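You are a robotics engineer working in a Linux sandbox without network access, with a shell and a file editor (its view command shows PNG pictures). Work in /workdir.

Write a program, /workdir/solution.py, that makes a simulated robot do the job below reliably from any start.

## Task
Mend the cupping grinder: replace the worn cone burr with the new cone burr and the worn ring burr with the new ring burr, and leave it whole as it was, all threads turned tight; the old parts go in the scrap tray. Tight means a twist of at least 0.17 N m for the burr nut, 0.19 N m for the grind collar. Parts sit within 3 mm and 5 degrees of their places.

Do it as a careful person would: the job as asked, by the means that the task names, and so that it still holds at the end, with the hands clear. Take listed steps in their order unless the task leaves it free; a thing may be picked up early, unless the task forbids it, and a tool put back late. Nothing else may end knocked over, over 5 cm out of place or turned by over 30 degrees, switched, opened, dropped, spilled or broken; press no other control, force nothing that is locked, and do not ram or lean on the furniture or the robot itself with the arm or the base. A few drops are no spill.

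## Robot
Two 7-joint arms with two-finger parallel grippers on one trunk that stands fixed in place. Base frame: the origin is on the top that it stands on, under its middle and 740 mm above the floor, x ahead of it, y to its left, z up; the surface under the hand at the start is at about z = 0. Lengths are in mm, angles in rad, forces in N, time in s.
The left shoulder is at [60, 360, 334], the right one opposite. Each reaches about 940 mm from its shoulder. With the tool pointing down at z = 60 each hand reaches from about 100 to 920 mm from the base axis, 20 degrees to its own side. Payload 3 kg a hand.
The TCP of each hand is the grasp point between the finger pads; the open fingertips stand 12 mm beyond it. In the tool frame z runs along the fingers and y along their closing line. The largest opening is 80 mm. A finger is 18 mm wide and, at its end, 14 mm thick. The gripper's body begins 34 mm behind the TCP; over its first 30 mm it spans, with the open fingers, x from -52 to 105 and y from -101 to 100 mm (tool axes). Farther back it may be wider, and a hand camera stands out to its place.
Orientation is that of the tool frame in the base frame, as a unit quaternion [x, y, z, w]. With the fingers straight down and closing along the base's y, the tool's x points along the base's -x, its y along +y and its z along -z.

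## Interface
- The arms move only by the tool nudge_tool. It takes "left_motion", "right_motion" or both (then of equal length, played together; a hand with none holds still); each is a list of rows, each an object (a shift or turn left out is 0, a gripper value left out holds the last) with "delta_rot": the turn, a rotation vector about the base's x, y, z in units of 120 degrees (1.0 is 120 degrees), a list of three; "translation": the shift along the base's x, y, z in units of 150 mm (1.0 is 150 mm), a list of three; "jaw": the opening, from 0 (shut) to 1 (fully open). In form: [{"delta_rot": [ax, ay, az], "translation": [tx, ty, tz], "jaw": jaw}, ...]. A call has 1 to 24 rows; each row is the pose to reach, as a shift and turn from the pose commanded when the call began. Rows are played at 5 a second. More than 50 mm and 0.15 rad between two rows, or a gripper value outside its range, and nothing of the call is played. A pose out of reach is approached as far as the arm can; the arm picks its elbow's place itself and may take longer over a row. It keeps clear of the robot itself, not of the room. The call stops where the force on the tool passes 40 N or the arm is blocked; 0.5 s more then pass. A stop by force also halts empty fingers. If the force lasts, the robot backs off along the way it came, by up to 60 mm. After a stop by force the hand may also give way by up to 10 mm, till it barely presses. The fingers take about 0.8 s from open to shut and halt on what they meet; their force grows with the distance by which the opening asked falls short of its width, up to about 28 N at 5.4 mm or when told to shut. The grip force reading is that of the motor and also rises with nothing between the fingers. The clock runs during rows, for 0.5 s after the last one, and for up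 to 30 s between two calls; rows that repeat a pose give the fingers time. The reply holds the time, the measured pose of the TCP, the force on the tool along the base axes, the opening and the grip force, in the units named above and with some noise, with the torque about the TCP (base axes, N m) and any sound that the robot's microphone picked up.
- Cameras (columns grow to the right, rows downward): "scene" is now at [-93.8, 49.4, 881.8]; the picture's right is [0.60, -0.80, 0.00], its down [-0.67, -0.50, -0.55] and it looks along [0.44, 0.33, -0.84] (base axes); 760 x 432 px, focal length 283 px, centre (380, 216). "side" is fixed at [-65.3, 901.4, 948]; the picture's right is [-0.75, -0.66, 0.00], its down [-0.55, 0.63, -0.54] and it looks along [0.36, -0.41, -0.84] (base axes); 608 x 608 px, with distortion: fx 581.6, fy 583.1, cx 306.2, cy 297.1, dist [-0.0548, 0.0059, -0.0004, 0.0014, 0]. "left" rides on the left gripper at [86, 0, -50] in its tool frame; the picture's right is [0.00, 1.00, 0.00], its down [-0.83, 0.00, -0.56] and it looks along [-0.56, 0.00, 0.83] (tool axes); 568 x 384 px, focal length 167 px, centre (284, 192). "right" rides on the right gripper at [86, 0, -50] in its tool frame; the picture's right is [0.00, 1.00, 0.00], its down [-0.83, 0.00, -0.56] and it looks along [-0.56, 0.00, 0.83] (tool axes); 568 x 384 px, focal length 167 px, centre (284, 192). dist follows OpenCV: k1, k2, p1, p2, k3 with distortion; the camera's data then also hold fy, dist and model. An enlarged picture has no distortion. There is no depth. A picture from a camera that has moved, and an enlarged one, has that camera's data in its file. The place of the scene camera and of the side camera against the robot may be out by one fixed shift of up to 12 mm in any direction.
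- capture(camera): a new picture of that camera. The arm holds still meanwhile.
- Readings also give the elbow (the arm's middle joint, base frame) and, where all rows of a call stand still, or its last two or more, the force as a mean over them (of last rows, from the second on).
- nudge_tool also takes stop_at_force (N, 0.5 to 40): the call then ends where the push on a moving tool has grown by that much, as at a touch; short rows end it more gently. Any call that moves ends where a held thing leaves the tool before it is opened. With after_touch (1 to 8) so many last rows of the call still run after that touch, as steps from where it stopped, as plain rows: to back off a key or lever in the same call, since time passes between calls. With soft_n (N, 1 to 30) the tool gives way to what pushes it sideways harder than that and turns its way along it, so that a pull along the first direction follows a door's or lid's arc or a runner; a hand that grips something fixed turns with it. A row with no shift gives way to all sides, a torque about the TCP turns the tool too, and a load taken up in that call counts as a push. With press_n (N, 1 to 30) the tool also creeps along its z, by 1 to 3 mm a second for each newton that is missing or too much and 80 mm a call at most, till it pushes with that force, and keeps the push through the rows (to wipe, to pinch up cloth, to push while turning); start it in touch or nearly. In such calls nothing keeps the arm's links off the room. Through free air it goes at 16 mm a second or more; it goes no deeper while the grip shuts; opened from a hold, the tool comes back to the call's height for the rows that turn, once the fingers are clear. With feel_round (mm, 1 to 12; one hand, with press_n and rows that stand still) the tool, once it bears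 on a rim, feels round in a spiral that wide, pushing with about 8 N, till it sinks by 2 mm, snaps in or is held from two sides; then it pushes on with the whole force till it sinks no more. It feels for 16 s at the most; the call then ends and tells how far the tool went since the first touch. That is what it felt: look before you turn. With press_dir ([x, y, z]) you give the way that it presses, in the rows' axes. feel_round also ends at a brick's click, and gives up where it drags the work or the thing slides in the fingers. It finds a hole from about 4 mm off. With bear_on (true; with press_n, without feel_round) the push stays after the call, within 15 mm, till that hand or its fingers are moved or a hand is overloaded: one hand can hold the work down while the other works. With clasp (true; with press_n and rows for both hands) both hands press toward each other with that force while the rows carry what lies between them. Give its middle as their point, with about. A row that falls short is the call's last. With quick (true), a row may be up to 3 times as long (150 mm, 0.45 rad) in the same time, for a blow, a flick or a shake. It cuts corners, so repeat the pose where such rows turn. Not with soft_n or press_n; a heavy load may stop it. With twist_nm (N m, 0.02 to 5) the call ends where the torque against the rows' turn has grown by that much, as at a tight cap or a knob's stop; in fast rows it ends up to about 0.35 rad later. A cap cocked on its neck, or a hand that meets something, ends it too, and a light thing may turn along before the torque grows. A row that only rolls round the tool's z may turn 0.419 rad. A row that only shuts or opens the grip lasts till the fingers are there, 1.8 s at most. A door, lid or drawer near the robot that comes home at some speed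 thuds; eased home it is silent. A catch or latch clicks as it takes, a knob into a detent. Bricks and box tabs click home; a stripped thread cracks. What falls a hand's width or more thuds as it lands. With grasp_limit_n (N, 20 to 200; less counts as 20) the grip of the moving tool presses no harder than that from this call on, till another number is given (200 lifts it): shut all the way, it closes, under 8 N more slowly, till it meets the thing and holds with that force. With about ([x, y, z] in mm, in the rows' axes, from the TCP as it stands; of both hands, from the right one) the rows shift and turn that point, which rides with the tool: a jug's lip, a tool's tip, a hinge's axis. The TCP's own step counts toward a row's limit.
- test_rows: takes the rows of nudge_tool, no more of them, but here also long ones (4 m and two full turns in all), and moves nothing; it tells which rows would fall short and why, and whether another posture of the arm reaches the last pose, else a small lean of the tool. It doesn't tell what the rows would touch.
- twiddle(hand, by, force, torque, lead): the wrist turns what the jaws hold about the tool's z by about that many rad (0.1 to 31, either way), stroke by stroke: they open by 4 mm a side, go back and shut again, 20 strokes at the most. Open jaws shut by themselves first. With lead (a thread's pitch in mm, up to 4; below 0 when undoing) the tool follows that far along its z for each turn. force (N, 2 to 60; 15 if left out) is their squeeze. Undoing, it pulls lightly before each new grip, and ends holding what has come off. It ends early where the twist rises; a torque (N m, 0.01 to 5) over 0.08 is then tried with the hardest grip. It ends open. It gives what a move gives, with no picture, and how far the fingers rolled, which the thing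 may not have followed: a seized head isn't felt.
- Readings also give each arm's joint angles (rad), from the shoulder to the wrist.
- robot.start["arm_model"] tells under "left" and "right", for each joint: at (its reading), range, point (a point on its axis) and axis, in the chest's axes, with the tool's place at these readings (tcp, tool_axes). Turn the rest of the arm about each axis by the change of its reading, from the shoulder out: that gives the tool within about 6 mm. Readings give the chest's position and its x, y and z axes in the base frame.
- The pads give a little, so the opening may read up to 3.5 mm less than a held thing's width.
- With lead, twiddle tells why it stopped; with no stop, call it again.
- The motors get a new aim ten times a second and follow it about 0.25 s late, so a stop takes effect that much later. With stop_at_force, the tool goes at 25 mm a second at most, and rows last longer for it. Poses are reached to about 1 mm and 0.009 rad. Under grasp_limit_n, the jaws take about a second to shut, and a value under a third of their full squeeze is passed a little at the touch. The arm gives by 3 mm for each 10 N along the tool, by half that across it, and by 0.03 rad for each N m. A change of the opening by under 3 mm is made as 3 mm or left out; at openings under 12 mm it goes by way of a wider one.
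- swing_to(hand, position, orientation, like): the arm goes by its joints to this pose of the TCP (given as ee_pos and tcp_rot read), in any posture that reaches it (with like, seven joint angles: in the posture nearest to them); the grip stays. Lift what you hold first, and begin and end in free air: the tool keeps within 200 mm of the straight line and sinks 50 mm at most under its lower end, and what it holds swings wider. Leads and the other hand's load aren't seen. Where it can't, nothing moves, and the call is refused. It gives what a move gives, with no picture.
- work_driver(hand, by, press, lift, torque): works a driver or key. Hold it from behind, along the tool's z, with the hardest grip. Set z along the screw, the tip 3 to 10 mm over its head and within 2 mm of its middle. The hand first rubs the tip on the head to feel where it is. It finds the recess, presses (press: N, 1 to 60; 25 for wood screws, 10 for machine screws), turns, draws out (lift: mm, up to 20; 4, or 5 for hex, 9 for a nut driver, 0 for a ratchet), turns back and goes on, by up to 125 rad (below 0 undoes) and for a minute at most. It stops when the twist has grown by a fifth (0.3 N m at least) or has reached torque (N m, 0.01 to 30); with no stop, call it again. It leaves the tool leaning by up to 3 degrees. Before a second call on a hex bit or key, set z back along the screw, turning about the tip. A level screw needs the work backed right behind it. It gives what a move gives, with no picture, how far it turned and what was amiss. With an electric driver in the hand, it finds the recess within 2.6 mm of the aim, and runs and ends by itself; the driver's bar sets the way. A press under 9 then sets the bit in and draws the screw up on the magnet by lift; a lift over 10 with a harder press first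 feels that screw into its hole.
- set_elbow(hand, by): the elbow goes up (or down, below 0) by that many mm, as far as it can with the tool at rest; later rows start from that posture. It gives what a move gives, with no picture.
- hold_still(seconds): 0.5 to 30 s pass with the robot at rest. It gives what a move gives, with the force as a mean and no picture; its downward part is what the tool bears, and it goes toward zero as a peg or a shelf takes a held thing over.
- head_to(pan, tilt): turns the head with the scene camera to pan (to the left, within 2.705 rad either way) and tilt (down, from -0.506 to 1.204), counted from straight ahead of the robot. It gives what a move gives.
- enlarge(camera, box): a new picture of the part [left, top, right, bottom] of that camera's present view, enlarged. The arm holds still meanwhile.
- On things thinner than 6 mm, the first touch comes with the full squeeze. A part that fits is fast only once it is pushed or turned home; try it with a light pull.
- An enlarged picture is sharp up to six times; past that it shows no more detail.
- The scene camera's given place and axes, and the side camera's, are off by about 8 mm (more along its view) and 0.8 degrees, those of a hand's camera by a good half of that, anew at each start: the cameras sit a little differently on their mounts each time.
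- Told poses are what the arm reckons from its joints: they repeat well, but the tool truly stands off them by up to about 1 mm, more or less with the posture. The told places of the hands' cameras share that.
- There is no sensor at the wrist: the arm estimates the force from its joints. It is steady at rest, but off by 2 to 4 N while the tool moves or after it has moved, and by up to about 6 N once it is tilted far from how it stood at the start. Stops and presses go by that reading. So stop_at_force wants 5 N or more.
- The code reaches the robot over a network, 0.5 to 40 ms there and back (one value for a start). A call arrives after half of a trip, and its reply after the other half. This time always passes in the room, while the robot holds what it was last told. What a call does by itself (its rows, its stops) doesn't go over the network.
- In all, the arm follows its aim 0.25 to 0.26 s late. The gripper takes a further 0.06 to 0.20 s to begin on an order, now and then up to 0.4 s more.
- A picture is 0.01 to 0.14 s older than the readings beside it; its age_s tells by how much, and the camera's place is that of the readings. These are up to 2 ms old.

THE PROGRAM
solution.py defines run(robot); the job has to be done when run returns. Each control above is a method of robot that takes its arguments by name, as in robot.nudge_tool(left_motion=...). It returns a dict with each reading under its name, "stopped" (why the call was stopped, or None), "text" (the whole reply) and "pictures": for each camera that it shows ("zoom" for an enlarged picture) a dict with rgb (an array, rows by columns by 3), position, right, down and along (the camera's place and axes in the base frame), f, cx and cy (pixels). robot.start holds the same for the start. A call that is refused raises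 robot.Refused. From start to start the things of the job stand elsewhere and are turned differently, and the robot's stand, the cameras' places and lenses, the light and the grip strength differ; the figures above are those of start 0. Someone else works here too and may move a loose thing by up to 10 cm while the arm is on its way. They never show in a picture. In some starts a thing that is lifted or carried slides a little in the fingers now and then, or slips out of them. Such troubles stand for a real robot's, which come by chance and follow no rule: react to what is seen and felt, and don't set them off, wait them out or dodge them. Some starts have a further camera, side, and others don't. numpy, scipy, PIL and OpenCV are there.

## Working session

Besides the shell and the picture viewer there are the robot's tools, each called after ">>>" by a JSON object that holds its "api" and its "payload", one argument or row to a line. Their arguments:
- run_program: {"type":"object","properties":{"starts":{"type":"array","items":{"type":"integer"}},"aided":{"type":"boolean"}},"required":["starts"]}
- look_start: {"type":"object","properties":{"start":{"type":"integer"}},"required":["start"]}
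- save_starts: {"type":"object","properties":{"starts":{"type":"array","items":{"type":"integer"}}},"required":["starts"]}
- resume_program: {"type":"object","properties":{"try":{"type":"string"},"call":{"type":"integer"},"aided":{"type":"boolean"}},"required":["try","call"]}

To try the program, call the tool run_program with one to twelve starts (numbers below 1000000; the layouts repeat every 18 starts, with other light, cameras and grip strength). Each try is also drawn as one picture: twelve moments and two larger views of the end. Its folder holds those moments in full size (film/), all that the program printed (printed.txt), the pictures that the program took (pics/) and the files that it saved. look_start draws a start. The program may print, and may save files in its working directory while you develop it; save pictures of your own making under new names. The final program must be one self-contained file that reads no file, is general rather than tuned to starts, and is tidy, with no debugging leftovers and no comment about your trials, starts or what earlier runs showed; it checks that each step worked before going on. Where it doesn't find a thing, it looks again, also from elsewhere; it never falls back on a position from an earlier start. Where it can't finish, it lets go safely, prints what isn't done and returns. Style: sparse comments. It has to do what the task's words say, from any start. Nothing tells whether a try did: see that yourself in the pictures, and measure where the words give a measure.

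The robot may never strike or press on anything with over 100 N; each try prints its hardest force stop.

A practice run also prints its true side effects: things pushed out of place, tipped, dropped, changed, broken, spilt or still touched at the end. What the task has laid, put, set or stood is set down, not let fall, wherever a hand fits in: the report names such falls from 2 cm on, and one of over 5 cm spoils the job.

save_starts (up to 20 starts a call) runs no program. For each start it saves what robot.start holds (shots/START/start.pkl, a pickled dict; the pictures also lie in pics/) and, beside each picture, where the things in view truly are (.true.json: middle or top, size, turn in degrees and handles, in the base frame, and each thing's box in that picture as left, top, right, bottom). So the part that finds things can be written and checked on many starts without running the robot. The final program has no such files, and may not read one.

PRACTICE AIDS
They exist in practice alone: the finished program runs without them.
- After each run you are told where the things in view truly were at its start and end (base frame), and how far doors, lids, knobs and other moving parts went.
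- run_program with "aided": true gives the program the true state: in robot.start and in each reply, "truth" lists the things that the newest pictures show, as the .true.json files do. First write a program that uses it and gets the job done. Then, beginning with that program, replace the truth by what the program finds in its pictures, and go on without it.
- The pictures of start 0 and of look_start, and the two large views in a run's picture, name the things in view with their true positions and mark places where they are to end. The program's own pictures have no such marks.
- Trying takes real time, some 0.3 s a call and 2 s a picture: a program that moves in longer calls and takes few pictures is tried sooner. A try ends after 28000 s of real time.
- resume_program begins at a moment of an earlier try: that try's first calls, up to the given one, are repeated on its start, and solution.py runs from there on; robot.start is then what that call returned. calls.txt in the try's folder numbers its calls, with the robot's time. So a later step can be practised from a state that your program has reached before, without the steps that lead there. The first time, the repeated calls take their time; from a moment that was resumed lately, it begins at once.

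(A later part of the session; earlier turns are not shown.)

```bash
cd /workdir/dev; cat recs.py t3.py t4.py t7.py aid.py odd.py lg.sh build.sh
```

```text
import sys,glob,pickle,os,json
sys.path.insert(0,'/workdir/dev')
from core import *
from v0 import load
np.set_printoptions(precision=2,suppress=True,linewidth=200)
PARTS={p.name:p for p in TAKE_OFF+PUT_ON}
def records(pat,kinds=None):
    for d in sorted(glob.glob('/workdir/runs/'+pat)):
        if not os.path.exists(d+'/rec.pkl'): continue
        files=[f for f in sorted(glob.glob(d+'/pics/*.png'),key=lambda f:int(os.path.basename(f).split('_')[0])) if not os.path.basename(f).startswith('000_')]
        R=pickle.load(open(d+'/rec.pkl','rb')); mounts=pickle.load(open(d+'/mounts.pkl','rb')) if os.path.exists(d+'/mounts.pkl') else {r['cam']:r['mount'] for r in R if r['kind']=='mount'}
        for r in R:
            if r['kind']=='mount' or (kinds and r['kind'] not in kinds): continue
            r['run']=os.path.basename(d); r['file']=files[r['pic']-1]; r['cal']=r['mount'] is not None
            r['mount']=mounts.get(r['cam'],r['mount']); r['t']=next((t for t in r['truth'] if t['name']==r.get('part')),None)
            yield r
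import functools
@functools.cache
def ground_of(d,cam): 
    im=load(f'{d}/000_{cam}.png')['rgb']; return np.median(im,(0,1))
def view_of(r): return View(load(r['file']),r['mount'],r['hand'],r['ground'] if 'ground' in r else ground_of(os.path.dirname(r['file']),r['cam']) if r['cam']!='scene' else None)
def true_pose(r):
    p=PARTS[r['part']]; return Pose(np.array(r['t']['centre'],float)-p.height/2*UP,lug=heading(np.radians(r['t']['yaw'])))
def draw(r,view,sets,box=None,gain=None):
    im=load(r['file'])['rgb'].astype(np.float32)
    if box is not None:
        c,rad=box; u=view.project(c); h=rad*view.scale(c); k=380/(2*h)
    else: u=view.size/2; k=1; h=None
    W,H=(380,380) if h else view.size
    M=np.float32([[k,0,W/2-k*u[0]],[0,k,H/2-k*u[1]]]); im=cv2.warpAffine(im,M,(int(W),int(H)),flags=cv2.INTER_CUBIC)
    im=np.uint8(np.clip(255*(np.clip(im,0,255)/255)**(gain or 0.7),0,255)).copy()
    for pts,col in sets:
        for q in view.project(pts)@M[:,:2].T+M[:,2]: cv2.circle(im,(int(round(q[0]*4)),int(round(q[1]*4))),4,col,-1,cv2.LINE_AA,2)
    cv2.putText(im,f"{r['run'][-2:]} {r['n']}",(3,12),0,0.45,(255,255,0)); return im
def sheet(ims,cols,name='/workdir/pics/m.png'):
    H=max(i.shape[0] for i in ims); W=max(i.shape[1] for i in ims); rows=-(-len(ims)//cols); S=np.zeros((rows*H,cols*W,3),np.uint8)
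    for k,i in enumerate(ims): S[k//cols*H:k//cols*H+i.shape[0],k%cols*W:k%cols*W+i.shape[1]]=i
    cv2.imwrite(name,S[...,::-1])
def tint_of(view, part, pose):
    round_ = heading(np.arange(24) * TURN / 24)
    points = np.concatenate([radius * round_ + height * UP for radius, height in (part.section + np.roll(part.section, 1, 0)) / 2])
    points=visible(view, part, pose, points, points)[0]
    if not len(points): return None
    colours = view.colours(view.project(points))
    colours = (colours[~np.isnan(colours[:, 0])] + 6) / (view.ground + 6)
    return np.median(np.column_stack([colours.mean(1), colours[:, :2] / colours[:, 1:]]), 0) if len(colours) else None
from recs import *
V=[]
for r in records('040_start500001',['part']):
    if r['n'] in (396,454,499): V.append((r,view_of(r)))
def circ(v,c,rad,z,reach):
    a=np.linspace(0,TURN,120,endpoint=False)
    c=np.array(c,float)
    for it in range(6):
        pts=at_height(c,z)+rad*heading(a); tg=heading(a+np.pi/2)
        e,n,cl=v.edges(pts,tg,max(reach*v.scale(pts[0]),1.5)); px=v.project(pts); miss=dot(e-px,n)
        S=np.column_stack([dot(v.project(pts+1e-3*m)-px,n)*1e3 for m in (np.eye(3)[0],np.eye(3)[1],heading(a))])
        w=cl/(1+(miss/2)**2); st=np.linalg.solve(S.T*w@S,S.T*w@miss); c[:2]+=st[:2]; rad+=st[2]; reach=max(reach*.7,.3)
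    return c[:2],round(rad,2),round(float((cl*(abs(miss)<1)).mean()),2)
for r,v in V:
    print(r['n'],v.eye)
    print(' outer',circ(v,(514.8,491.9,0),21,22,1.5)); c,_,_=circ(v,(514.8,491.9,0),21,22,1.5)
    print(' inner',circ(v,(*c,0),16.3,22,1))
    for z in (6,8,10,12,14): print(' throat',z,circ(v,(*c,0),13,z,1))
from recs import *
import collections,dataclasses,random,multiprocessing as mp
VAR={'old':({},),
 'B':(dict(profile=[(16.35,0),(20.85,0),(22,1.2),(22,22),(16.9,22),(13.4,11)],rims=[(22,22),(16.9,22),(22,1.2),(20.85,0),(16.35,0)]),),
 'C':(dict(profile=[(16.35,0),(20.85,0),(22,1.2),(22,22),(16.9,22),(13.4,11)],rims=[(22,22),(16.9,22),(22,1.2),(20.85,0),(16.35,0),(13.4,11)]),),
 'D':(dict(profile=[(16.35,0),(20.85,0),(22,1.2),(22,22),(16.9,22),(13.4,11)],rims=[(22,22),(16.9,22),(20.85,0),(16.35,0),(13.4,11)]),),
}
R=[]
for r in records('0[34]*',['part']):
    if 'ring' in r['part'] and r['cam']!='scene' and r['half']==18 and r['need']>0.31 and r['poses'] and r['run']>='035':
        t=r['t']; near=t and min(norm(np.array(t['centre'])[:2]-p[:2]) for p in r['places'])<25
        if near: k='inv' if (t['tilt'] or 0)>100 else 'grinder' if t['centre'][2]>100 else 'tray' if t['centre'][2]>13 else 'table'
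        elif t and r['s']>0.36: k='false'
        else: continue
        r['k']=(r['part'][:4],k); R.append(r)
random.seed(0); random.shuffle(R); G=collections.defaultdict(list)
for r in R:
    if len(G[r['k']])<40: G[r['k']].append(r)
R=[r for k in G for r in G[k]]
def f(r):
    v=view_of(r); out={}
    for name,(kw,) in VAR.items():
        p=dataclasses.replace(PARTS[r['part']],**kw)
        pose,s=match(v,p,[Pose(*x) for x in r['poses']],18,(3,3,2,0.03,0.03,0.1),np.eye(3))
        e=p.middle(pose)-r['t']['centre'] if pose else np.zeros(3)
        out[name]=(s,e,pose and np.degrees(pose.tilt))
    return r['k'],out
with mp.Pool(2) as P: O=P.map(f,R)
for k in sorted(G):
    for name in VAR:
        s=np.array([o[name][0] for kk,o in O if kk==k]); e=np.array([o[name][1] for kk,o in O if kk==k]); t=np.array([o[name][2] or 0 for kk,o in O if kk==k])
        print(k,name,len(s),'s min %.2f p10 %.2f med %.2f max %.2f'%(s.min(),np.percentile(s,10),np.median(s),s.max()),'' if k[1]=='false' else 'ez %.2f+-%.2f exy %.2f tilt med %.1f max %.1f'%(e[:,2].mean(),e[:,2].std(),norm(e[:,:2]).mean(),np.median(t),t.max()))
"""Re-run recorded find_part calls with the current source; report changes."""
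from recs import *
import collections,random,multiprocessing as mp
R=[]
for r in records(sys.argv[1],['part']):
    if r['cam']=='scene' or 'ground' not in r or not len(r['places']): continue
    if r['poses'] is None:
        if r['half']!=18 or len(r['places'])>150: continue
        r['kk']='sweep'
    else: r['kk']='near'
    R.append(r)
random.seed(1); random.shuffle(R); G=collections.defaultdict(list)
for r in R:
    t=r['t']; r['there']=bool(t and norm(r['places'][:,:2]-t['centre'][:2]).min()<25); k=(r['part'],r['kk'],r['there'])
    if len(G[k])<int(sys.argv[2]): G[k].append(r); r['k']=k
R=[r for k in G for r in G[k]]
def f(r):
    v=view_of(r); p=PARTS[r['part']]
    if r['poses']: poses=[Pose(*x) for x in r['poses']]
    else:
        cells=r['places']; poses=[pose for cell,sh in zip(cells,is_rough(v,cells,22)) for pose in p.resting(cell,p.rests if sh else (0,))]
    pose,s=match(v,p,poses,r['half'],(3,3,2,0.03,0.03,0.1),np.eye(3)) if poses else (None,0)
    e=norm(p.middle(pose)-r['t']['centre']) if pose and r['t'] else 999
    return r['k'],r['run'],r['n'],r['s'],s,e,r['need']
with mp.Pool(2) as P: O=P.map(f,R,4)
for k in sorted(G):
    o=[x for x in O if x[0]==k]; a=np.array([x[3:] for x in o])
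    if k[2]: print(k,len(o),'found before',int((a[:,0]>a[:,3]).sum()),'now',int(((a[:,1]>a[:,3])&(a[:,2]<14)).sum()),'med %.2f %.2f'%tuple(np.median(a[:,:2],0)),[(x[1][-9:],x[2],round(x[3],2),round(x[4],2),round(x[5])) for x in o if not(x[4]>x[6] and x[5]<14)][:5])
    else: print(k,len(o),'false before',int((a[:,0]>a[:,3]).sum()),'now',int((a[:,1]>a[:,3]).sum()),'max %.2f %.2f'%tuple(a[:,:2].max(0)))
import pickle, time, traceback, builtins
np.set_printoptions(precision=2, suppress=True, linewidth=200)
LOG = open('log.txt', 'w', buffering=1)
def print(*a): builtins.print(*a, file=LOG)
D = dict(n=0, truth=[], rec=[], known={}, t0=time.time(), notes=[], fmax=0)
PARTS = {p.name: p for p in TAKE_OFF + PUT_ON}
def f1(v): return '[' + ' '.join('%.1f' % x for x in v) + ']'
def f2(v): return '[' + ' '.join('%.2f' % x for x in v) + ']'
_T = Trouble.__init__
def tinit(self, *a):
    _T(self, *a)
    if type(self) is Trouble: print('  TROUBLE', *a); D['notes'].append(f"#{D['n']} {a[0]}")
Trouble.__init__ = tinit
_call = Room.call
def call(self, control, **a):
    D['n'] += 1; D['room'] = self
    try: r = _call(self, control, **a)
    except Trouble as e:
        D['n'] -= 1
        if control == 'swing_to':
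            arm = [x for x in self.arms if x.name == a['hand']][0]
            print(f"  #{D['n']} REFUSED {arm.name[0]} {f1(arm.position)}->{f1(a['position'])} q={f2(arm.joints)}->{f2(a['like'])} {arm.part and arm.part.name}")
        else: print(f"  #{D['n']} REFUSED {e}")
        raise
    if 'pictures' in r and r['pictures']:
        D['truth'] = r.get('truth') or []; D['k'] = D.get('k', 0) + 1
        for t in D['truth']: D['known'][t['name']] = t
    if control in ('nudge_tool', 'swing_to'):
        h = a.get('hand') or ('left' if 'left_motion' in a else 'right'); arm = [x for x in self.arms if x.name == h][0]
        extra = [l for l in r['text'].split('\n') if l and not l.startswith(('left_', 'right_', 'chest', 'head pan', 'time', 'left joints', 'right joints', 'stopped', 'stops so far'))]
        if control == 'swing_to': what = 'swing e=' + f1(arm.position - a['position']) + ' dq=%.2f' % abs(arm.joints - a['like']).max() + ' q=' + f2(arm.joints)
        else:
            rows = a[h + '_motion']; x = rows[-1]
            what = f"n{len(rows)} d={f1(np.array(x['translation'])*150)} rz={x['delta_rot'][2]*TURN/3:.2f}" + (f" jaw={x['jaw']*80:.0f}" if 'jaw' in x else '') + ''.join(f' {k[:5]}={v}' for k, v in a.items() if 'motion' not in k)
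        s = r['stopped'] or ''
        print(f"  #{D['n']} t={r['time']:.0f} {h[0]} {what} p={f1(arm.position)} yaw={yaw_of(arm.rot):.2f} tilt={angle_between(arm.rot[:,2],-UP):.2f} F={f1(arm.read('contact_force'))} Tz={arm.twist:.2f} o={arm.opening} g={arm.read('grip_force'):.0f} m={arm.chain.margin(arm.joints):.2f}",
              ('TOUCH' if 'as was asked' in s else 'STOP ' + s[:120]) if s else '', ' | '.join(extra)[:200])
        if s and 'as was asked' not in s and 'left the tool' not in s: D['notes'].append(f"#{D['n']} {s[:90]}")
    return r
Room.call = call
_init = View.__init__
def init(self, picture, mount=None, hand=None, ground=None):
    _init(self, picture, mount, hand, ground); self.n, self.k, self.truth, self.mount = D['n'], D.get('k'), D['truth'], mount
    self.cam = D['room'].active.name if hand is not None else 'scene'
View.__init__ = init
def tr(view, name): return next((t for t in view.truth if t['name'] == name), None)
def rec(kind, view, **k): D['rec'].append(dict(kind=kind, n=view.n, pic=view.k, cam=view.cam, hand=view.hand, mount=view.mount, ground=view.ground, truth=view.truth, known=dict(D['known']), **k))
def pd(p): return p and (p.foot.copy(), p.axis.copy(), p.lug.copy())
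def say(t): return 'unlisted' if t is None else f"{f1(t['centre'])} yaw={t['yaw']:.0f} tilt={t['tilt']}"
_match = match
def match(*a):
    r = _match(*a); D['s'] = r[1]; return r
_part = find_part
def find_part(view, part, poses, half, need):
    D['s'] = 0; r = _part(view, part, poses, half, need); t = tr(view, part.name)
    rec('part', view, part=part.name, poses=[pd(p) for p in poses] if len(poses) < 140 else None, places=np.unique(np.round([part.under(p) for p in poses], 2), axis=0), half=half, need=need, got=pd(r), s=D['s'])
    if r or t or len(poses) < 100: print(f"  V{view.n} {part.name} n={len(poses)} half={half} s={D['s']:.2f}/{need} got={f1(part.middle(r)) + ' tilt=%.0f' % np.degrees(r.tilt) if r else None} truth={say(t)} err={f1(part.middle(r) - t['centre']) if r and t else ''}")
    return r
_lugs = find_lugs
def find_lugs(view, pose, guess):
    r = _lugs(view, pose, guess); t = min((t for t in view.truth if 'ring burr' in t['name']), key=lambda t: norm(t['centre'] - pose.foot), default=None); rec('lugs', view, part=t and t['name'], pose=pd(pose))
    print(f"  V{view.n} lugs {np.degrees(np.arctan2(r.lug[1], r.lug[0])) % 180:.0f} truth={t and t['yaw'] % 180}")
    return r
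_held = find_held
def find_held(view, part, pose):
    r = _held(view, part, pose); t = tr(view, part.name); rec('held', view, part=part.name, pose=pd(pose), got=pd(r)); R = view.hand[1]; mid = part.middle
    print(f"  V{view.n} held {part.name} s={D['s']:.2f}", r and f"moved={f1((mid(r) - mid(pose)) @ R)} tilt={np.degrees(r.tilt):.1f} (was {np.degrees(pose.tilt):.1f})", t and f"err={f1((mid(r or pose) - t['centre']) @ R)} {say(t)} lug={np.degrees(np.arctan2(pose.lug[1], pose.lug[0])):.0f}")
    return r
_tray = find_tray
def find_tray(view, near, half):
    r = _tray(view, near, half); t = tr(view, 'scrap tray'); rec('tray', view, near=near, half=half)
    if r or t: print(f"  V{view.n} tray", r and (f1(r.foot), round(np.degrees(np.arctan2(r.lug[1], r.lug[0]))) % 180), t and (t.get('top') or t['centre'], t['yaw'] % 180))
    return r
_leaf = find_leaflet
def find_leaflet(view, axis):
    r = _leaf(view, axis); t = D['known'].get('grinder leaflet'); rec('leaflet', view, axis=axis)
    print(f"  V{view.n} leaflet", r and (f1(r[0] + 96.5 * r[1]), round(np.degrees(np.arctan2(r[1][1], r[1][0]))) - 90), say(t))
    return r
_mount = solve_mount
def solve_mount(sightings, height):
    r = _mount(sightings, height)
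    if len(sightings) > 3: print(f"  MOUNT {f2(r[0] * [1, 1, 1, 100, 100, 100])} at={f2(r[1])} miss={f1(norm(r[2]))}")
    return r
def traced(name):
    f = getattr(Job, name)
    def g(self, *a, **k):
        print(f"{name} {[getattr(x, 'name', None) or (f1(x) if isinstance(x, np.ndarray) else '') for x in a]} #{D['n']} real={time.time() - D['t0']:.0f} cpu={time.process_time():.0f}")
        try: return f(self, *a, **k)
        except OutOfReach as e: print('  OUT', name, e); raise
    g.__name__ = name; setattr(Job, name, g)
for _n in ('calibrate', 'search', 'search_grinder', 'take', 'set_down', 'lay_aside', 'insert', 'screw_on', 'tighten_nut', 'tighten_collar', 'confirm', 'unscrew', 'remove', 'scrap', 'install', 'recover', 'shift'): traced(_n)
_recover = Job.recover
def recover(self, part): D['notes'].append(f"#{D['n']} recover {part.name}"); return _recover(self, part)
Job.recover = recover
_persist = Job.persist
def persist(self, step, part):
    r = self.room; k = len(D.setdefault('states', []))
    D['states'].append(dict(n=D['n'], left=len(self.steps), start={a: b for a, b in r.robot.start.items()} if not k else None, known=dict(D['known']),
        arms=[(a.mount, a.axis, a.target) for a in r.arms], active=r.active.name, room=(r.axis, r.leaflet, pd(r.tray), r.slots, r.clutter.data), poses={p.name: pd(x) for p, x in r.poses.items()}))
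    return _persist(self, step, part)
Job.persist = persist
def restore(robot, run_, n):
    S = pickle.load(open(f'/workdir/runs/{run_}/states.pkl', 'rb')); s = S[[s['n'] for s in S].index(n)]
    class First: start = S[0]['start']
    job = Job(First); r = job.room; r.robot = robot; D['room'] = r; D['n'] = s['n']; D['known'] = s['known']; r.call('hold_still', seconds=0.5)
    for a, (a.mount, a.axis, a.target) in zip(r.arms, s['arms']):
        if a.mount is not None: a.lens.remount(a.mount)
        if a.name == s['active']: r.active = a
    r.axis, r.leaflet, t, r.slots, c = s['room']; r.tray = Pose(*t); r.clutter = KDTree(c); r.poses = {PARTS[n]: Pose(*x) for n, x in s['poses'].items()}
    job.steps = job.steps[-s['left']:]
    return job
_work = Job.work
def work(self):
    try: _work(self); builtins.print('FINISHED', end=' ')
    except Exception as e:
        print('TRACE', ' > '.join(f'{x.name}:{x.lineno}' for x in traceback.extract_tb(e.__traceback__))); builtins.print('FAILED', repr(e), end=' '); raise
Job.work = work
main = run
def run(robot):
    try: main(robot)
    finally:
        builtins.print(D['n'], 'calls, real', round(time.time() - D['t0']), '; '.join(D['notes'])[:700])
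        pickle.dump(D['rec'], open('rec.pkl', 'wb')); pickle.dump(D.get('states'), open('states.pkl', 'wb'))
import dataclasses, os, re
def mirrored(p):
    h = p.height; m = lambda L: [(r, h - z) for r, z in L]
    prof = m(p.profile)[::-1]; k = min(range(len(prof)), key=lambda i: (round(prof[i][1], 2), prof[i][0])); prof = prof[k:] + prof[:k]
    rims = sorted(m(p.rims), key=lambda x: (-x[1], -x[0]))
    return dataclasses.replace(p, profile=prof, rims=rims, rests=tuple(np.pi - r for r in p.rests[::-1]), width=2 * max(r for r, z in prof if z > h - 4), lugs=False)
TESTS = [(NEW_RING, 1), (NEW_RING, 2), (NEW_CONE, 1), (NEW_CONE, 2), (COLLAR, 2), (HOPPER, 1), (NEW_RING, 2), (NEW_RING, 1), (WORN_RING, 1), (WORN_RING, 2), (NEW_CONE, 1), (COLLAR, 1)]
def main(robot):
    m = re.search(r'start(\d+)', os.getcwd()); k = int(m[1]) if m else int(robot.start['pictures']['scene']['rgb'].sum())
    part, level = TESTS[k % len(TESTS)]; D['notes'].append(f'TEST {part.name} {level}'); print('TEST', part.name, level, os.getcwd())
    job = Job(robot); room = job.room
    try:
        job.survey()
        if part in TAKE_OFF:
            for p in TAKE_OFF[:TAKE_OFF.index(part) + 1]: job.persist(job.remove, p)
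        pose = room.poses.pop(part)
        if part is HOPPER:
            twin = dataclasses.replace(part, rests=(1.15,)); room.poses[twin] = pose
            twin.rests = (0, 1.15); arm = job.take(twin, None); twin.rests = (1.15,); job.lay_aside(arm, [], [pose.foot]); pose = room.poses[twin]
        else:
            twin = mirrored(dataclasses.replace(part, colour=part.colour)); twin.worn = False; room.poses[twin] = part.flipped(pose)
            for _ in range(5):
                arm = job.take(twin, None); job.lay_aside(arm, [arm], [arm.position]); pose = twin.flipped(room.poses[twin])
                print('TWIN tilt', pose.tilt)
                if pose.tilt > (1.0 if level == 1 else 2.8): break
        del room.poses[twin]
        D['notes'].append(f"#{D['n']} laid at tilt {pose.tilt:.2f}")
        room.active.hover(at_height(pose.foot, 300), yaw_of(room.active.rot))
        job.find_again(part, pose.foot + [60, 50, 0])
        D['notes'].append(f"#{D['n']} found tilt {room.poses[part].tilt:.2f}")
        def step(part):
            arm = job.fetch(part, room.seat(part)); job.lay_aside(arm, [arm])
        job.persist(job.scrap if part.worn else step, part)
        builtins.print('DONE', say(D['known'][part.name]), end=' ')
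    except Exception as e:
        print('TRACE', ' > '.join(f'{x.name}:{x.lineno}' for x in traceback.extract_tb(e.__traceback__))); builtins.print('FAILED', repr(e), end=' ')
#!/bin/bash
# lg.sh run from to
awk -v a=$2 -v b=$3 '{ if (match($0,/[#V][0-9]+/)) n=substr($0,RSTART+1,RLENGTH-1)+0; if (n>=a && n<=b) print }' /workdir/runs/$1/log.txt | sed -E 's/ e=\[[^]]*\] dq=\S+ q=\[[^]]*\]//; s/ m=[0-9.]+//; s/ t=[0-9]+//' | cut -c1-${4:-150}
#!/bin/bash
# build.sh [extra dev files]: src + extras -> solution.py ; src -> dev/core.py
cd /workdir
python3 - "$@" <<'P'
import sys,glob
t='\n\n\n'.join(open(f).read().strip('\n') for f in sorted(glob.glob('src/*.py')))+'\n'
open('dev/core.py','w').write(t)
open('solution.py','w').write(t+''.join('\n\n'+open('dev/'+f).read() for f in sys.argv[1:]))
P
python3 -m py_compile solution.py
```

```bash
cd /workdir; dev/lg.sh 043_start500019 100 215 170
```

```text
  #100 l swing p=[215.9 -82.5 58.0] yaw=-1.57 tilt=0.80 F=[0.1 0.5 0.6] Tz=0.25 o=27.3 g=29  
  V101 held new cone burr s=0.88 moved=[0.7 0.8 0.1] tilt=0.4 (was 0.4) err=[1.4 0.7 -0.5] [216.0 -77.0 45.0] yaw=177 tilt=179 lug=-180
set_down ['left', '[215.7 -40.5 0.0]'] #101 real=278 cpu=31
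  #102 l n2 d=[-0.0 35.5 -10.0] rz=0.00 p=[215.7 -46.5 47.4] yaw=-1.57 tilt=0.80 F=[-0.5 1.2 -1.9] Tz=0.25 o=27.3 g=29  
  #103 l n6 d=[0.0 0.0 -21.0] rz=0.00 stop_=7 p=[215.4 -46.4 26.5] yaw=-1.57 tilt=0.80 F=[-1.4 1.9 -1.0] Tz=0.28 o=27.3 g=29  
  #104 l n6 d=[0.0 0.0 -12.0] rz=0.00 stop_=7 p=[215.5 -46.4 24.1] yaw=-1.57 tilt=0.80 F=[0.1 1.2 1.3] Tz=0.38 o=27.3 g=28 TOUCH 
  #105 l n2 d=[0.0 0.0 0.0] rz=0.00 jaw=36 p=[215.5 -46.4 24.0] yaw=-1.57 tilt=0.81 F=[0.3 1.5 0.6] Tz=0.35 o=36.3 g=0  
  #106 l n4 d=[0.1 -36.2 34.5] rz=0.00 p=[215.7 -82.7 58.4] yaw=-1.57 tilt=0.81 F=[0.3 1.5 0.2] Tz=0.21 o=36.3 g=0  
  V107 new cone burr n=35 half=18 s=0.81/0.47000000000000003 got=[216.6 -40.7 12.2] tilt=0 truth=[215.0 -41.0 11.0] yaw=177 tilt=180 err=[1.6 0.3 1.2]
TWIN tilt 3.141592653589793
  #108 l swing p=[215.8 -40.4 300.3] yaw=-1.57 tilt=0.00 F=[-0.3 0.1 -0.5] Tz=0.07 o=36.3 g=0  
search ['', '[276.6 9.3 22.0]'] #108 real=291 cpu=32
  V109 new cone burr n=1813 half=18 s=0.66/0.3 got=[217.5 -42.7 9.1] tilt=180 truth=[215.0 -41.0 11.0] yaw=177 tilt=180 err=[2.5 -1.7 -1.9]
  V110 new cone burr n=35 half=18 s=0.46/0.52 got=None truth=[215.0 -41.0 11.0] yaw=177 tilt=180 err=
  V109 new cone burr n=1677 half=18 s=0.40/0.3 got=[501.8 -127.2 8.8] tilt=180 truth=[215.0 -41.0 11.0] yaw=177 tilt=180 err=[286.8 -86.2 -2.2]
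  V111 new cone burr n=35 half=18 s=0.30/0.52 got=None truth=[215.0 -41.0 11.0] yaw=177 tilt=180 err=
  V109 new cone burr n=1609 half=18 s=0.38/0.3 got=[501.7 -98.7 8.8] tilt=180 truth=[215.0 -41.0 11.0] yaw=177 tilt=180 err=[286.7 -57.7 -2.2]
  V112 new cone burr n=35 half=18 s=0.30/0.52 got=None truth=[215.0 -41.0 11.0] yaw=177 tilt=180 err=
  V113 new cone burr n=491 half=18 s=0.45/0.3 got=[265.0 61.4 11.6] tilt=105 truth=[215.0 -41.0 11.0] yaw=177 tilt=180 err=[50.0 102.4 0.6]
  V114 new cone burr n=35 half=18 s=0.32/0.52 got=None truth=[215.0 -41.0 11.0] yaw=177 tilt=180 err=
  V113 new cone burr n=423 half=18 s=0.32/0.3 got=[-27.9 -67.7 11.7] tilt=180 truth=[215.0 -41.0 11.0] yaw=177 tilt=180 err=[-242.9 -26.7 0.7]
  V115 new cone burr n=35 half=18 s=0.30/0.52 got=None truth=[215.0 -41.0 11.0] yaw=177 tilt=180 err=
  V113 new cone burr n=389 half=18 s=0.34/0.3 got=[494.4 -10.6 11.5] tilt=180 truth=[215.0 -41.0 11.0] yaw=177 tilt=180 err=[279.4 30.4 0.5]
  V116 new cone burr n=35 half=18 s=0.29/0.52 got=None truth=[215.0 -41.0 11.0] yaw=177 tilt=180 err=
  V117 new cone burr n=35 half=18 s=0.35/0.3 got=[483.2 -7.3 11.6] tilt=105 truth=[215.0 -41.0 11.0] yaw=177 tilt=180 err=[268.2 33.7 0.6]
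  V118 new cone burr n=35 half=18 s=0.38/0.52 got=None truth=[215.0 -41.0 11.0] yaw=177 tilt=180 err=
  V117 new cone burr n=1 half=18 s=0.00/0.3 got=None truth=[215.0 -41.0 11.0] yaw=177 tilt=180 err=
  V119 new cone burr n=523 half=18 s=0.45/0.3 got=[58.4 -275.6 9.4] tilt=105 truth=[215.0 -41.0 11.0] yaw=177 tilt=180 err=[-156.6 -234.6 -1.6]
  V120 new cone burr n=35 half=18 s=0.38/0.52 got=None truth=[215.0 -41.0 11.0] yaw=177 tilt=180 err=
  V119 new cone burr n=455 half=18 s=0.37/0.3 got=[230.2 -216.5 12.9] tilt=104 truth=[215.0 -41.0 11.0] yaw=177 tilt=180 err=[15.2 -175.5 1.9]
  V121 new cone burr n=35 half=18 s=0.38/0.52 got=None truth=[215.0 -41.0 11.0] yaw=177 tilt=180 err=
  V119 new cone burr n=421 half=18 s=0.35/0.3 got=[224.1 -249.4 10.6] tilt=0 truth=[215.0 -41.0 11.0] yaw=177 tilt=180 err=[9.1 -208.4 -0.4]
  V122 new cone burr n=35 half=18 s=0.29/0.52 got=None truth=[215.0 -41.0 11.0] yaw=177 tilt=180 err=
  #123 l swing p=[117.7 82.0 360.0] yaw=0.11 tilt=0.00 F=[-0.3 -0.6 1.3] Tz=0.03 o=36.3 g=0  
  V124 new cone burr n=1070 half=18 s=0.40/0.3 got=[229.5 442.4 10.8] tilt=0 truth=[215.0 -41.0 11.0] yaw=177 tilt=180 err=[14.5 483.4 -0.2]
  V125 new cone burr n=35 half=18 s=0.44/0.52 got=None truth=[215.0 -41.0 11.0] yaw=177 tilt=180 err=
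  V124 new cone burr n=1036 half=18 s=0.34/0.3 got=[379.1 174.7 11.3] tilt=105 truth=[215.0 -41.0 11.0] yaw=177 tilt=180 err=[164.1 215.7 0.3]
  V126 new cone burr n=35 half=18 s=0.30/0.52 got=None truth=[215.0 -41.0 11.0] yaw=177 tilt=180 err=
  V124 new cone burr n=968 half=18 s=0.28/0.3 got=None truth=[215.0 -41.0 11.0] yaw=177 tilt=180 err=
  V127 new cone burr n=424 half=18 s=0.33/0.3 got=[82.5 266.4 11.6] tilt=105 truth=[215.0 -41.0 11.0] yaw=177 tilt=180 err=[-132.5 307.4 0.6]
  V128 new cone burr n=35 half=18 s=0.31/0.52 got=None truth=[215.0 -41.0 11.0] yaw=177 tilt=180 err=
  V127 new cone burr n=389 half=18 s=0.31/0.3 got=[53.8 267.0 9.0] tilt=180 truth=[215.0 -41.0 11.0] yaw=177 tilt=180 err=[-161.2 308.0 -2.0]
  V129 new cone burr n=35 half=18 s=0.28/0.52 got=None truth=[215.0 -41.0 11.0] yaw=177 tilt=180 err=
  V127 new cone burr n=355 half=18 s=0.30/0.3 got=None truth=[215.0 -41.0 11.0] yaw=177 tilt=180 err=
  #130 l swing p=[429.9 188.8 359.9] yaw=0.44 tilt=0.00 F=[0.8 1.0 1.1] Tz=0.13 o=36.3 g=0  
  V131 new cone burr n=640 half=18 s=0.47/0.3 got=[534.8 83.7 9.6] tilt=105 truth=[215.0 -41.0 11.0] yaw=177 tilt=180 err=[319.8 124.7 -1.4]
  V132 new cone burr n=35 half=18 s=0.43/0.52 got=None truth=[215.0 -41.0 11.0] yaw=177 tilt=180 err=
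  V131 new cone burr n=606 half=18 s=0.47/0.3 got=[503.7 67.2 13.4] tilt=105 truth=[215.0 -41.0 11.0] yaw=177 tilt=180 err=[288.7 108.2 2.4]
  V133 new cone burr n=35 half=18 s=0.39/0.52 got=None truth=[215.0 -41.0 11.0] yaw=177 tilt=180 err=
  V131 new cone burr n=572 half=18 s=0.45/0.3 got=[511.4 181.4 11.0] tilt=180 truth=[215.0 -41.0 11.0] yaw=177 tilt=180 err=[296.4 222.4 0.0]
  V134 new cone burr n=35 half=18 s=0.36/0.52 got=None truth=[215.0 -41.0 11.0] yaw=177 tilt=180 err=
  V135 new cone burr n=34 half=18 s=0.37/0.3 got=[373.0 143.2 11.0] tilt=180 truth=[215.0 -41.0 11.0] yaw=177 tilt=180 err=[158.0 184.2 0.0]
  V136 new cone burr n=35 half=18 s=0.32/0.52 got=None truth=[215.0 -41.0 11.0] yaw=177 tilt=180 err=
  V135 new cone burr n=0 half=18 s=0.00/0.3 got=None truth=[215.0 -41.0 11.0] yaw=177 tilt=180 err=
  V137 new cone burr n=35 half=18 s=0.31/0.3 got=[483.0 -225.9 11.7] tilt=105 truth=[215.0 -41.0 11.0] yaw=177 tilt=180 err=[268.0 -184.9 0.7]
  V138 new cone burr n=35 half=18 s=0.25/0.52 got=None truth=[215.0 -41.0 11.0] yaw=177 tilt=180 err=
  V137 new cone burr n=0 half=18 s=0.00/0.3 got=None truth=[215.0 -41.0 11.0] yaw=177 tilt=180 err=
  V139 new cone burr n=146 half=18 s=0.33/0.3 got=[205.5 441.6 12.7] tilt=0 truth=[215.0 -41.0 11.0] yaw=177 tilt=180 err=[-9.5 482.6 1.7]
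  V140 new cone burr n=35 half=18 s=0.31/0.52 got=None truth=[215.0 -41.0 11.0] yaw=177 tilt=180 err=
  V139 new cone burr n=78 half=18 s=0.34/0.3 got=[228.0 453.3 11.3] tilt=105 truth=[215.0 -41.0 11.0] yaw=177 tilt=180 err=[13.0 494.3 0.3]
  V141 new cone burr n=35 half=18 s=0.30/0.52 got=None truth=[215.0 -41.0 11.0] yaw=177 tilt=180 err=
  V139 new cone burr n=44 half=18 s=0.26/0.3 got=None truth=[215.0 -41.0 11.0] yaw=177 tilt=180 err=
  #142 l swing p=[323.4 -20.1 360.2] yaw=0.59 tilt=0.00 F=[0.1 1.4 0.7] Tz=-0.11 o=36.3 g=0  
  V143 new cone burr n=35 half=18 s=0.27/0.3 got=None truth=[215.0 -41.0 11.0] yaw=177 tilt=180 err=
  V144 new cone burr n=375 half=18 s=0.36/0.3 got=[345.0 -242.0 10.5] tilt=180 truth=[215.0 -41.0 11.0] yaw=177 tilt=180 err=[130.0 -201.0 -0.5]
  V145 new cone burr n=35 half=18 s=0.28/0.52 got=None truth=[215.0 -41.0 11.0] yaw=177 tilt=180 err=
  V144 new cone burr n=341 half=18 s=0.35/0.3 got=[341.2 -344.4 11.6] tilt=105 truth=[215.0 -41.0 11.0] yaw=177 tilt=180 err=[126.2 -303.4 0.6]
  V146 new cone burr n=35 half=18 s=0.36/0.52 got=None truth=[215.0 -41.0 11.0] yaw=177 tilt=180 err=
  V144 new cone burr n=304 half=18 s=0.34/0.3 got=[561.1 -253.7 11.6] tilt=105 truth=[215.0 -41.0 11.0] yaw=177 tilt=180 err=[346.1 -212.7 0.6]
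  V147 new cone burr n=35 half=18 s=0.31/0.52 got=None truth=[215.0 -41.0 11.0] yaw=177 tilt=180 err=
  #148 l swing p=[406.0 -214.0 359.7] yaw=-3.04 tilt=0.00 F=[-0.6 0.8 1.5] Tz=0.18 o=36.3 g=0  
  V149 new cone burr n=994 half=18 s=0.36/0.3 got=[355.0 -409.1 11.1] tilt=105 truth=[215.0 -41.0 11.0] yaw=177 tilt=180 err=[140.0 -368.1 0.1]
  V150 new cone burr n=35 half=18 s=0.34/0.52 got=None truth=[215.0 -41.0 11.0] yaw=177 tilt=180 err=
  V149 new cone burr n=891 half=18 s=0.34/0.3 got=[312.9 -424.1 13.0] tilt=105 truth=[215.0 -41.0 11.0] yaw=177 tilt=180 err=[97.9 -383.1 2.0]
  V151 new cone burr n=35 half=18 s=0.00/0.52 got=None truth=[215.0 -41.0 11.0] yaw=177 tilt=180 err=
  V149 new cone burr n=789 half=18 s=0.31/0.3 got=[239.1 -377.1 10.7] tilt=180 truth=[215.0 -41.0 11.0] yaw=177 tilt=180 err=[24.1 -336.1 -0.3]
  V152 new cone burr n=35 half=18 s=0.26/0.52 got=None truth=[215.0 -41.0 11.0] yaw=177 tilt=180 err=
  #153 l swing p=[224.2 -59.0 400.2] yaw=-2.89 tilt=0.00 F=[0.1 -0.2 0.3] Tz=0.00 o=36.3 g=0  
  #154 l swing p=[72.4 -32.5 360.0] yaw=-2.68 tilt=0.00 F=[-0.6 0.8 1.5] Tz=0.16 o=36.3 g=0  
  V155 new cone burr n=104 half=18 s=0.34/0.3 got=[-36.5 -270.4 11.4] tilt=105 truth=[215.0 -41.0 11.0] yaw=177 tilt=180 err=[-251.5 -229.4 0.4]
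  V156 new cone burr n=35 half=18 s=0.30/0.52 got=None truth=[215.0 -41.0 11.0] yaw=177 tilt=180 err=
  V155 new cone burr n=70 half=18 s=0.36/0.3 got=[26.2 -49.2 11.7] tilt=105 truth=[215.0 -41.0 11.0] yaw=177 tilt=180 err=[-188.8 -8.2 0.7]
  V157 new cone burr n=35 half=18 s=0.32/0.52 got=None truth=[215.0 -41.0 11.0] yaw=177 tilt=180 err=
  V155 new cone burr n=36 half=18 s=0.32/0.3 got=[21.2 -278.8 11.5] tilt=105 truth=[215.0 -41.0 11.0] yaw=177 tilt=180 err=[-193.8 -237.8 0.5]
  V158 new cone burr n=35 half=18 s=0.34/0.52 got=None truth=[215.0 -41.0 11.0] yaw=177 tilt=180 err=
  #159 l swing p=[100.7 12.0 512.3] yaw=-2.62 tilt=0.50 F=[-0.6 -1.3 0.1] Tz=0.01 o=36.3 g=0  
  #160 l swing p=[-110.6 89.9 661.6] yaw=-1.98 tilt=0.80 F=[0.1 -1.9 1.0] Tz=-0.07 o=36.3 g=0  
  #160 REFUSED l [-110.6 89.9 661.6]->[-181.6 -26.8 360.0] q=[1.90 -1.08 0.15 2.35 0.07 1.07 0.01]->[1.21 -0.45 0.82 2.31 0.35 1.18 1.69] None
  #160 REFUSED l [-110.6 89.9 661.6]->[-167.8 9.0 514.9] q=[1.90 -1.08 0.15 2.35 0.07 1.07 0.01]->[1.55 -0.76 0.49 2.33 0.21 1.12 0.85] None
  #161 l swing p=[-147.3 46.7 593.9] yaw=-1.58 tilt=0.61 F=[0.4 -0.4 1.7] Tz=0.11 o=36.3 g=0  
  #161 REFUSED l [-147.3 46.7 593.9]->[-167.8 9.0 514.9] q=[1.70 -0.93 0.33 2.34 0.16 1.10 0.42]->[1.55 -0.76 0.49 2.33 0.21 1.12 0.85] None
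  #162 l n5 d=[-20.7 -37.6 -78.9] rz=0.42 p=[-152.4 38.5 578.2] yaw=-1.49 tilt=0.57 F=[-0.6 -0.8 1.7] Tz=0.10 o=36.3 g=0  left hand out of reach, approached as far as the
  #163 l swing p=[-152.1 -145.5 359.9] yaw=0.63 tilt=0.00 F=[-1.0 0.2 0.5] Tz=-0.01 o=36.3 g=0  
  V164 new cone burr n=34 half=18 s=0.31/0.3 got=[-6.0 -47.4 13.2] tilt=105 truth=[215.0 -41.0 11.0] yaw=177 tilt=180 err=[-221.0 -6.4 2.2]
  V165 new cone burr n=35 half=18 s=0.33/0.52 got=None truth=[215.0 -41.0 11.0] yaw=177 tilt=180 err=
  V164 new cone burr n=0 half=18 s=0.00/0.3 got=None truth=[215.0 -41.0 11.0] yaw=177 tilt=180 err=
  #166 l swing p=[-320.1 60.3 792.6] yaw=0.03 tilt=0.75 F=[-0.4 -2.3 0.5] Tz=-0.10 o=36.3 g=0  
  #167 l swing p=[-125.7 249.9 1065.1] yaw=0.21 tilt=1.37 F=[-1.1 -4.6 1.0] Tz=-0.21 o=36.3 g=0  
  #168 l swing p=[203.1 -170.9 873.6] yaw=0.49 tilt=0.87 F=[-1.3 -1.4 -0.3] Tz=-0.03 o=36.3 g=0  
  #169 l swing p=[601.7 -195.3 451.2] yaw=0.79 tilt=0.22 F=[-0.7 0.0 0.7] Tz=0.13 o=36.3 g=0  
  #170 l swing p=[485.6 -254.8 360.0] yaw=0.65 tilt=0.00 F=[0.2 -0.1 -0.9] Tz=0.01 o=36.3 g=0  
  V171 new cone burr n=241 half=18 s=0.52/0.3 got=[507.5 -217.8 11.4] tilt=105 truth=[215.0 -41.0 11.0] yaw=177 tilt=180 err=[292.5 -176.8 0.4]
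  V172 new cone burr n=35 half=18 s=0.33/0.52 got=None truth=[215.0 -41.0 11.0] yaw=177 tilt=180 err=
  V171 new cone burr n=207 half=18 s=0.32/0.3 got=[634.4 -246.6 9.5] tilt=105 truth=[215.0 -41.0 11.0] yaw=177 tilt=180 err=[419.4 -205.6 -1.5]
  V173 new cone burr n=35 half=18 s=0.29/0.52 got=None truth=[215.0 -41.0 11.0] yaw=177 tilt=180 err=
  V171 new cone burr n=139 half=18 s=0.33/0.3 got=[530.3 -217.5 10.9] tilt=180 truth=[215.0 -41.0 11.0] yaw=177 tilt=180 err=[315.3 -176.5 -0.1]
  V174 new cone burr n=35 half=18 s=0.42/0.52 got=None truth=[215.0 -41.0 11.0] yaw=177 tilt=180 err=
  #175 l swing p=[539.3 174.7 474.1] yaw=-1.09 tilt=0.05 F=[-1.2 -0.2 0.2] Tz=0.13 o=36.3 g=0  
  #176 l swing p=[308.4 421.9 360.0] yaw=-2.81 tilt=0.00 F=[-0.1 0.8 1.0] Tz=0.13 o=36.3 g=0  
  V177 new cone burr n=35 half=18 s=0.40/0.3 got=[119.5 426.1 10.1] tilt=106 truth=[215.0 -41.0 11.0] yaw=177 tilt=180 err=[-95.5 467.1 -0.9]
  V178 new cone burr n=35 half=18 s=0.27/0.52 got=None truth=[215.0 -41.0 11.0] yaw=177 tilt=180 err=
  V177 new cone burr n=1 half=18 s=0.00/0.3 got=None truth=[215.0 -41.0 11.0] yaw=177 tilt=180 err=
  #179 l swing p=[520.6 254.1 360.0] yaw=-0.41 tilt=0.00 F=[-0.1 1.8 1.3] Tz=0.09 o=36.3 g=0  
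  V180 new cone burr n=71 half=18 s=0.29/0.3 got=None truth=[215.0 -41.0 11.0] yaw=177 tilt=180 err=
  V181 new cone burr n=1111 half=18 s=0.59/0.3 got=[518.1 191.2 11.3] tilt=180 truth=[215.0 -41.0 11.0] yaw=177 tilt=180 err=[303.1 232.2 0.3]
  V182 new cone burr n=35 half=18 s=0.39/0.52 got=None truth=[215.0 -41.0 11.0] yaw=177 tilt=180 err=
  V181 new cone burr n=975 half=18 s=0.49/0.3 got=[510.5 94.9 11.6] tilt=105 truth=[215.0 -41.0 11.0] yaw=177 tilt=180 err=[295.5 135.9 0.6]
  V183 new cone burr n=35 half=18 s=0.40/0.52 got=None truth=[215.0 -41.0 11.0] yaw=177 tilt=180 err=
  V181 new cone burr n=873 half=18 s=0.40/0.3 got=[354.7 150.7 12.0] tilt=106 truth=[215.0 -41.0 11.0] yaw=177 tilt=180 err=[139.7 191.7 1.0]
  V184 new cone burr n=35 half=18 s=0.29/0.52 got=None truth=[215.0 -41.0 11.0] yaw=177 tilt=180 err=
  V185 new cone burr n=252 half=18 s=0.52/0.3 got=[495.4 -125.6 11.0] tilt=105 truth=[215.0 -41.0 11.0] yaw=177 tilt=180 err=[280.4 -84.6 -0.0]
  V186 new cone burr n=35 half=18 s=0.34/0.52 got=None truth=[215.0 -41.0 11.0] yaw=177 tilt=180 err=
  V185 new cone burr n=218 half=18 s=0.41/0.3 got=[499.6 -35.5 8.0] tilt=180 truth=[215.0 -41.0 11.0] yaw=177 tilt=180 err=[284.6 5.5 -3.0]
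  V187 new cone burr n=35 half=18 s=0.38/0.52 got=None truth=[215.0 -41.0 11.0] yaw=177 tilt=180 err=
  V185 new cone burr n=184 half=18 s=0.37/0.3 got=[489.0 -99.7 12.1] tilt=105 truth=[215.0 -41.0 11.0] yaw=177 tilt=180 err=[274.0 -58.7 1.1]
  V188 new cone burr n=35 half=18 s=0.33/0.52 got=None truth=[215.0 -41.0 11.0] yaw=177 tilt=180 err=
  #189 l swing p=[237.1 3.8 360.3] yaw=0.15 tilt=0.00 F=[0.4 1.2 0.8] Tz=0.09 o=36.3 g=0  
  V190 new cone burr n=1698 half=18 s=0.63/0.3 got=[217.8 -41.5 8.9] tilt=180 truth=[215.0 -41.0 11.0] yaw=177 tilt=180 err=[2.8 -0.5 -2.1]
  V191 new cone burr n=35 half=18 s=0.46/0.52 got=None truth=[215.0 -41.0 11.0] yaw=177 tilt=180 err=
  V190 new cone burr n=1562 half=18 s=0.47/0.3 got=[260.2 138.2 13.6] tilt=105 truth=[215.0 -41.0 11.0] yaw=177 tilt=180 err=[45.2 179.2 2.6]
  V192 new cone burr n=35 half=18 s=0.28/0.52 got=None truth=[215.0 -41.0 11.0] yaw=177 tilt=180 err=
  V190 new cone burr n=1493 half=18 s=0.45/0.3 got=[260.7 100.7 11.6] tilt=105 truth=[215.0 -41.0 11.0] yaw=177 tilt=180 err=[45.7 141.7 0.6]
  V193 new cone burr n=35 half=18 s=0.29/0.52 got=None truth=[215.0 -41.0 11.0] yaw=177 tilt=180 err=
  V194 new cone burr n=322 half=18 s=0.48/0.3 got=[500.5 -125.3 9.3] tilt=180 truth=[215.0 -41.0 11.0] yaw=177 tilt=180 err=[285.5 -84.3 -1.7]
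  V195 new cone burr n=35 half=18 s=0.48/0.52 got=None truth=[215.0 -41.0 11.0] yaw=177 tilt=180 err=
  V194 new cone burr n=288 half=18 s=0.39/0.3 got=[496.7 -218.5 11.0] tilt=104 truth=[215.0 -41.0 11.0] yaw=177 tilt=180 err=[281.7 -177.5 -0.0]
  V196 new cone burr n=35 half=18 s=0.46/0.52 got=None truth=[215.0 -41.0 11.0] yaw=177 tilt=180 err=
  V194 new cone burr n=254 half=18 s=0.37/0.3 got=[495.8 -155.4 10.6] tilt=180 truth=[215.0 -41.0 11.0] yaw=177 tilt=180 err=[280.8 -114.4 -0.4]
  V197 new cone burr n=35 half=18 s=0.35/0.52 got=None truth=[215.0 -41.0 11.0] yaw=177 tilt=180 err=
  V198 new cone burr n=1013 half=18 s=0.36/0.3 got=[257.9 -366.3 12.5] tilt=180 truth=[215.0 -41.0 11.0] yaw=177 tilt=180 err=[42.9 -325.3 1.5]
  V199 new cone burr n=35 half=18 s=0.28/0.52 got=None truth=[215.0 -41.0 11.0] yaw=177 tilt=180 err=
  V198 new cone burr n=877 half=18 s=0.34/0.3 got=[318.6 -347.2 10.3] tilt=180 truth=[215.0 -41.0 11.0] yaw=177 tilt=180 err=[103.6 -306.2 -0.7]
  V200 new cone burr n=35 half=18 s=0.26/0.52 got=None truth=[215.0 -41.0 11.0] yaw=177 tilt=180 err=
  V198 new cone burr n=774 half=18 s=0.38/0.3 got=[230.7 -213.6 11.4] tilt=105 truth=[215.0 -41.0 11.0] yaw=177 tilt=180 err=[15.7 -172.6 0.4]
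  V201 new cone burr n=35 half=18 s=0.28/0.52 got=None truth=[215.0 -41.0 11.0] yaw=177 tilt=180 err=
  V202 new cone burr n=603 half=18 s=0.40/0.3 got=[205.4 410.5 11.5] tilt=180 truth=[215.0 -41.0 11.0] yaw=177 tilt=180 err=[-9.6 451.5 0.5]
  V203 new cone burr n=35 half=18 s=0.29/0.52 got=None truth=[215.0 -41.0 11.0] yaw=177 tilt=180 err=
  V202 new cone burr n=535 half=18 s=0.28/0.3 got=None truth=[215.0 -41.0 11.0] yaw=177 tilt=180 err=
  V204 new cone burr n=11 half=18 s=0.00/0.3 got=None truth=[215.0 -41.0 11.0] yaw=177 tilt=180 err=
  #205 l swing p=[120.0 129.4 360.2] yaw=-0.19 tilt=0.00 F=[-0.1 0.1 -0.1] Tz=0.05 o=36.3 g=0  
  V206 new cone burr n=34 half=18 s=0.36/0.3 got=[262.2 101.3 10.3] tilt=105 truth=[215.0 -41.0 11.0] yaw=177 tilt=180 err=[47.2 142.3 -0.7]
  V207 new cone burr n=35 half=18 s=0.34/0.52 got=None truth=[215.0 -41.0 11.0] yaw=177 tilt=180 err=
  V206 new cone burr n=0 half=18 s=0.00/0.3 got=None truth=[215.0 -41.0 11.0] yaw=177 tilt=180 err=
  V208 new cone burr n=254 half=18 s=0.40/0.3 got=[59.4 -268.8 12.1] tilt=180 truth=[215.0 -41.0 11.0] yaw=177 tilt=180 err=[-155.6 -227.8 1.1]
  V209 new cone burr n=35 half=18 s=0.28/0.52 got=None truth=[215.0 -41.0 11.0] yaw=177 tilt=180 err=
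  V208 new cone burr n=186 half=18 s=0.31/0.3 got=[7.7 75.7 9.0] tilt=180 truth=[215.0 -41.0 11.0] yaw=177 tilt=180 err=[-207.3 116.7 -2.0]
  V210 new cone burr n=35 half=18 s=0.31/0.52 got=None truth=[215.0 -41.0 11.0] yaw=177 tilt=180 err=
  V208 new cone burr n=83 half=18 s=0.36/0.3 got=[85.0 -266.0 11.3] tilt=105 truth=[215.0 -41.0 11.0] yaw=177 tilt=180 err=[-130.0 -225.0 0.3]
  V211 new cone burr n=35 half=18 s=0.29/0.52 got=None truth=[215.0 -41.0 11.0] yaw=177 tilt=180 err=
  V212 new cone burr n=148 half=18 s=0.44/0.3 got=[230.0 447.7 11.5] tilt=105 truth=[215.0 -41.0 11.0] yaw=177 tilt=180 err=[15.0 488.7 0.5]
  V213 new cone burr n=35 half=18 s=0.37/0.52 got=None truth=[215.0 -41.0 11.0] yaw=177 tilt=180 err=
  V212 new cone burr n=114 half=18 s=0.42/0.3 got=[-3.6 267.4 11.6] tilt=105 truth=[215.0 -41.0 11.0] yaw=177 tilt=180 err=[-218.6 308.4 0.6]
  V214 new cone burr n=35 half=18 s=0.25/0.52 got=None truth=[215.0 -41.0 11.0] yaw=177 tilt=180 err=
  V212 new cone burr n=46 half=18 s=0.32/0.3 got=[247.1 416.1 11.0] tilt=180 truth=[215.0 -41.0 11.0] yaw=177 tilt=180 err=[32.1 457.1 0.0]
  V215 new cone burr n=35 half=18 s=0.29/0.52 got=None truth=[215.0 -41.0 11.0] yaw=177 tilt=180 err=
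```

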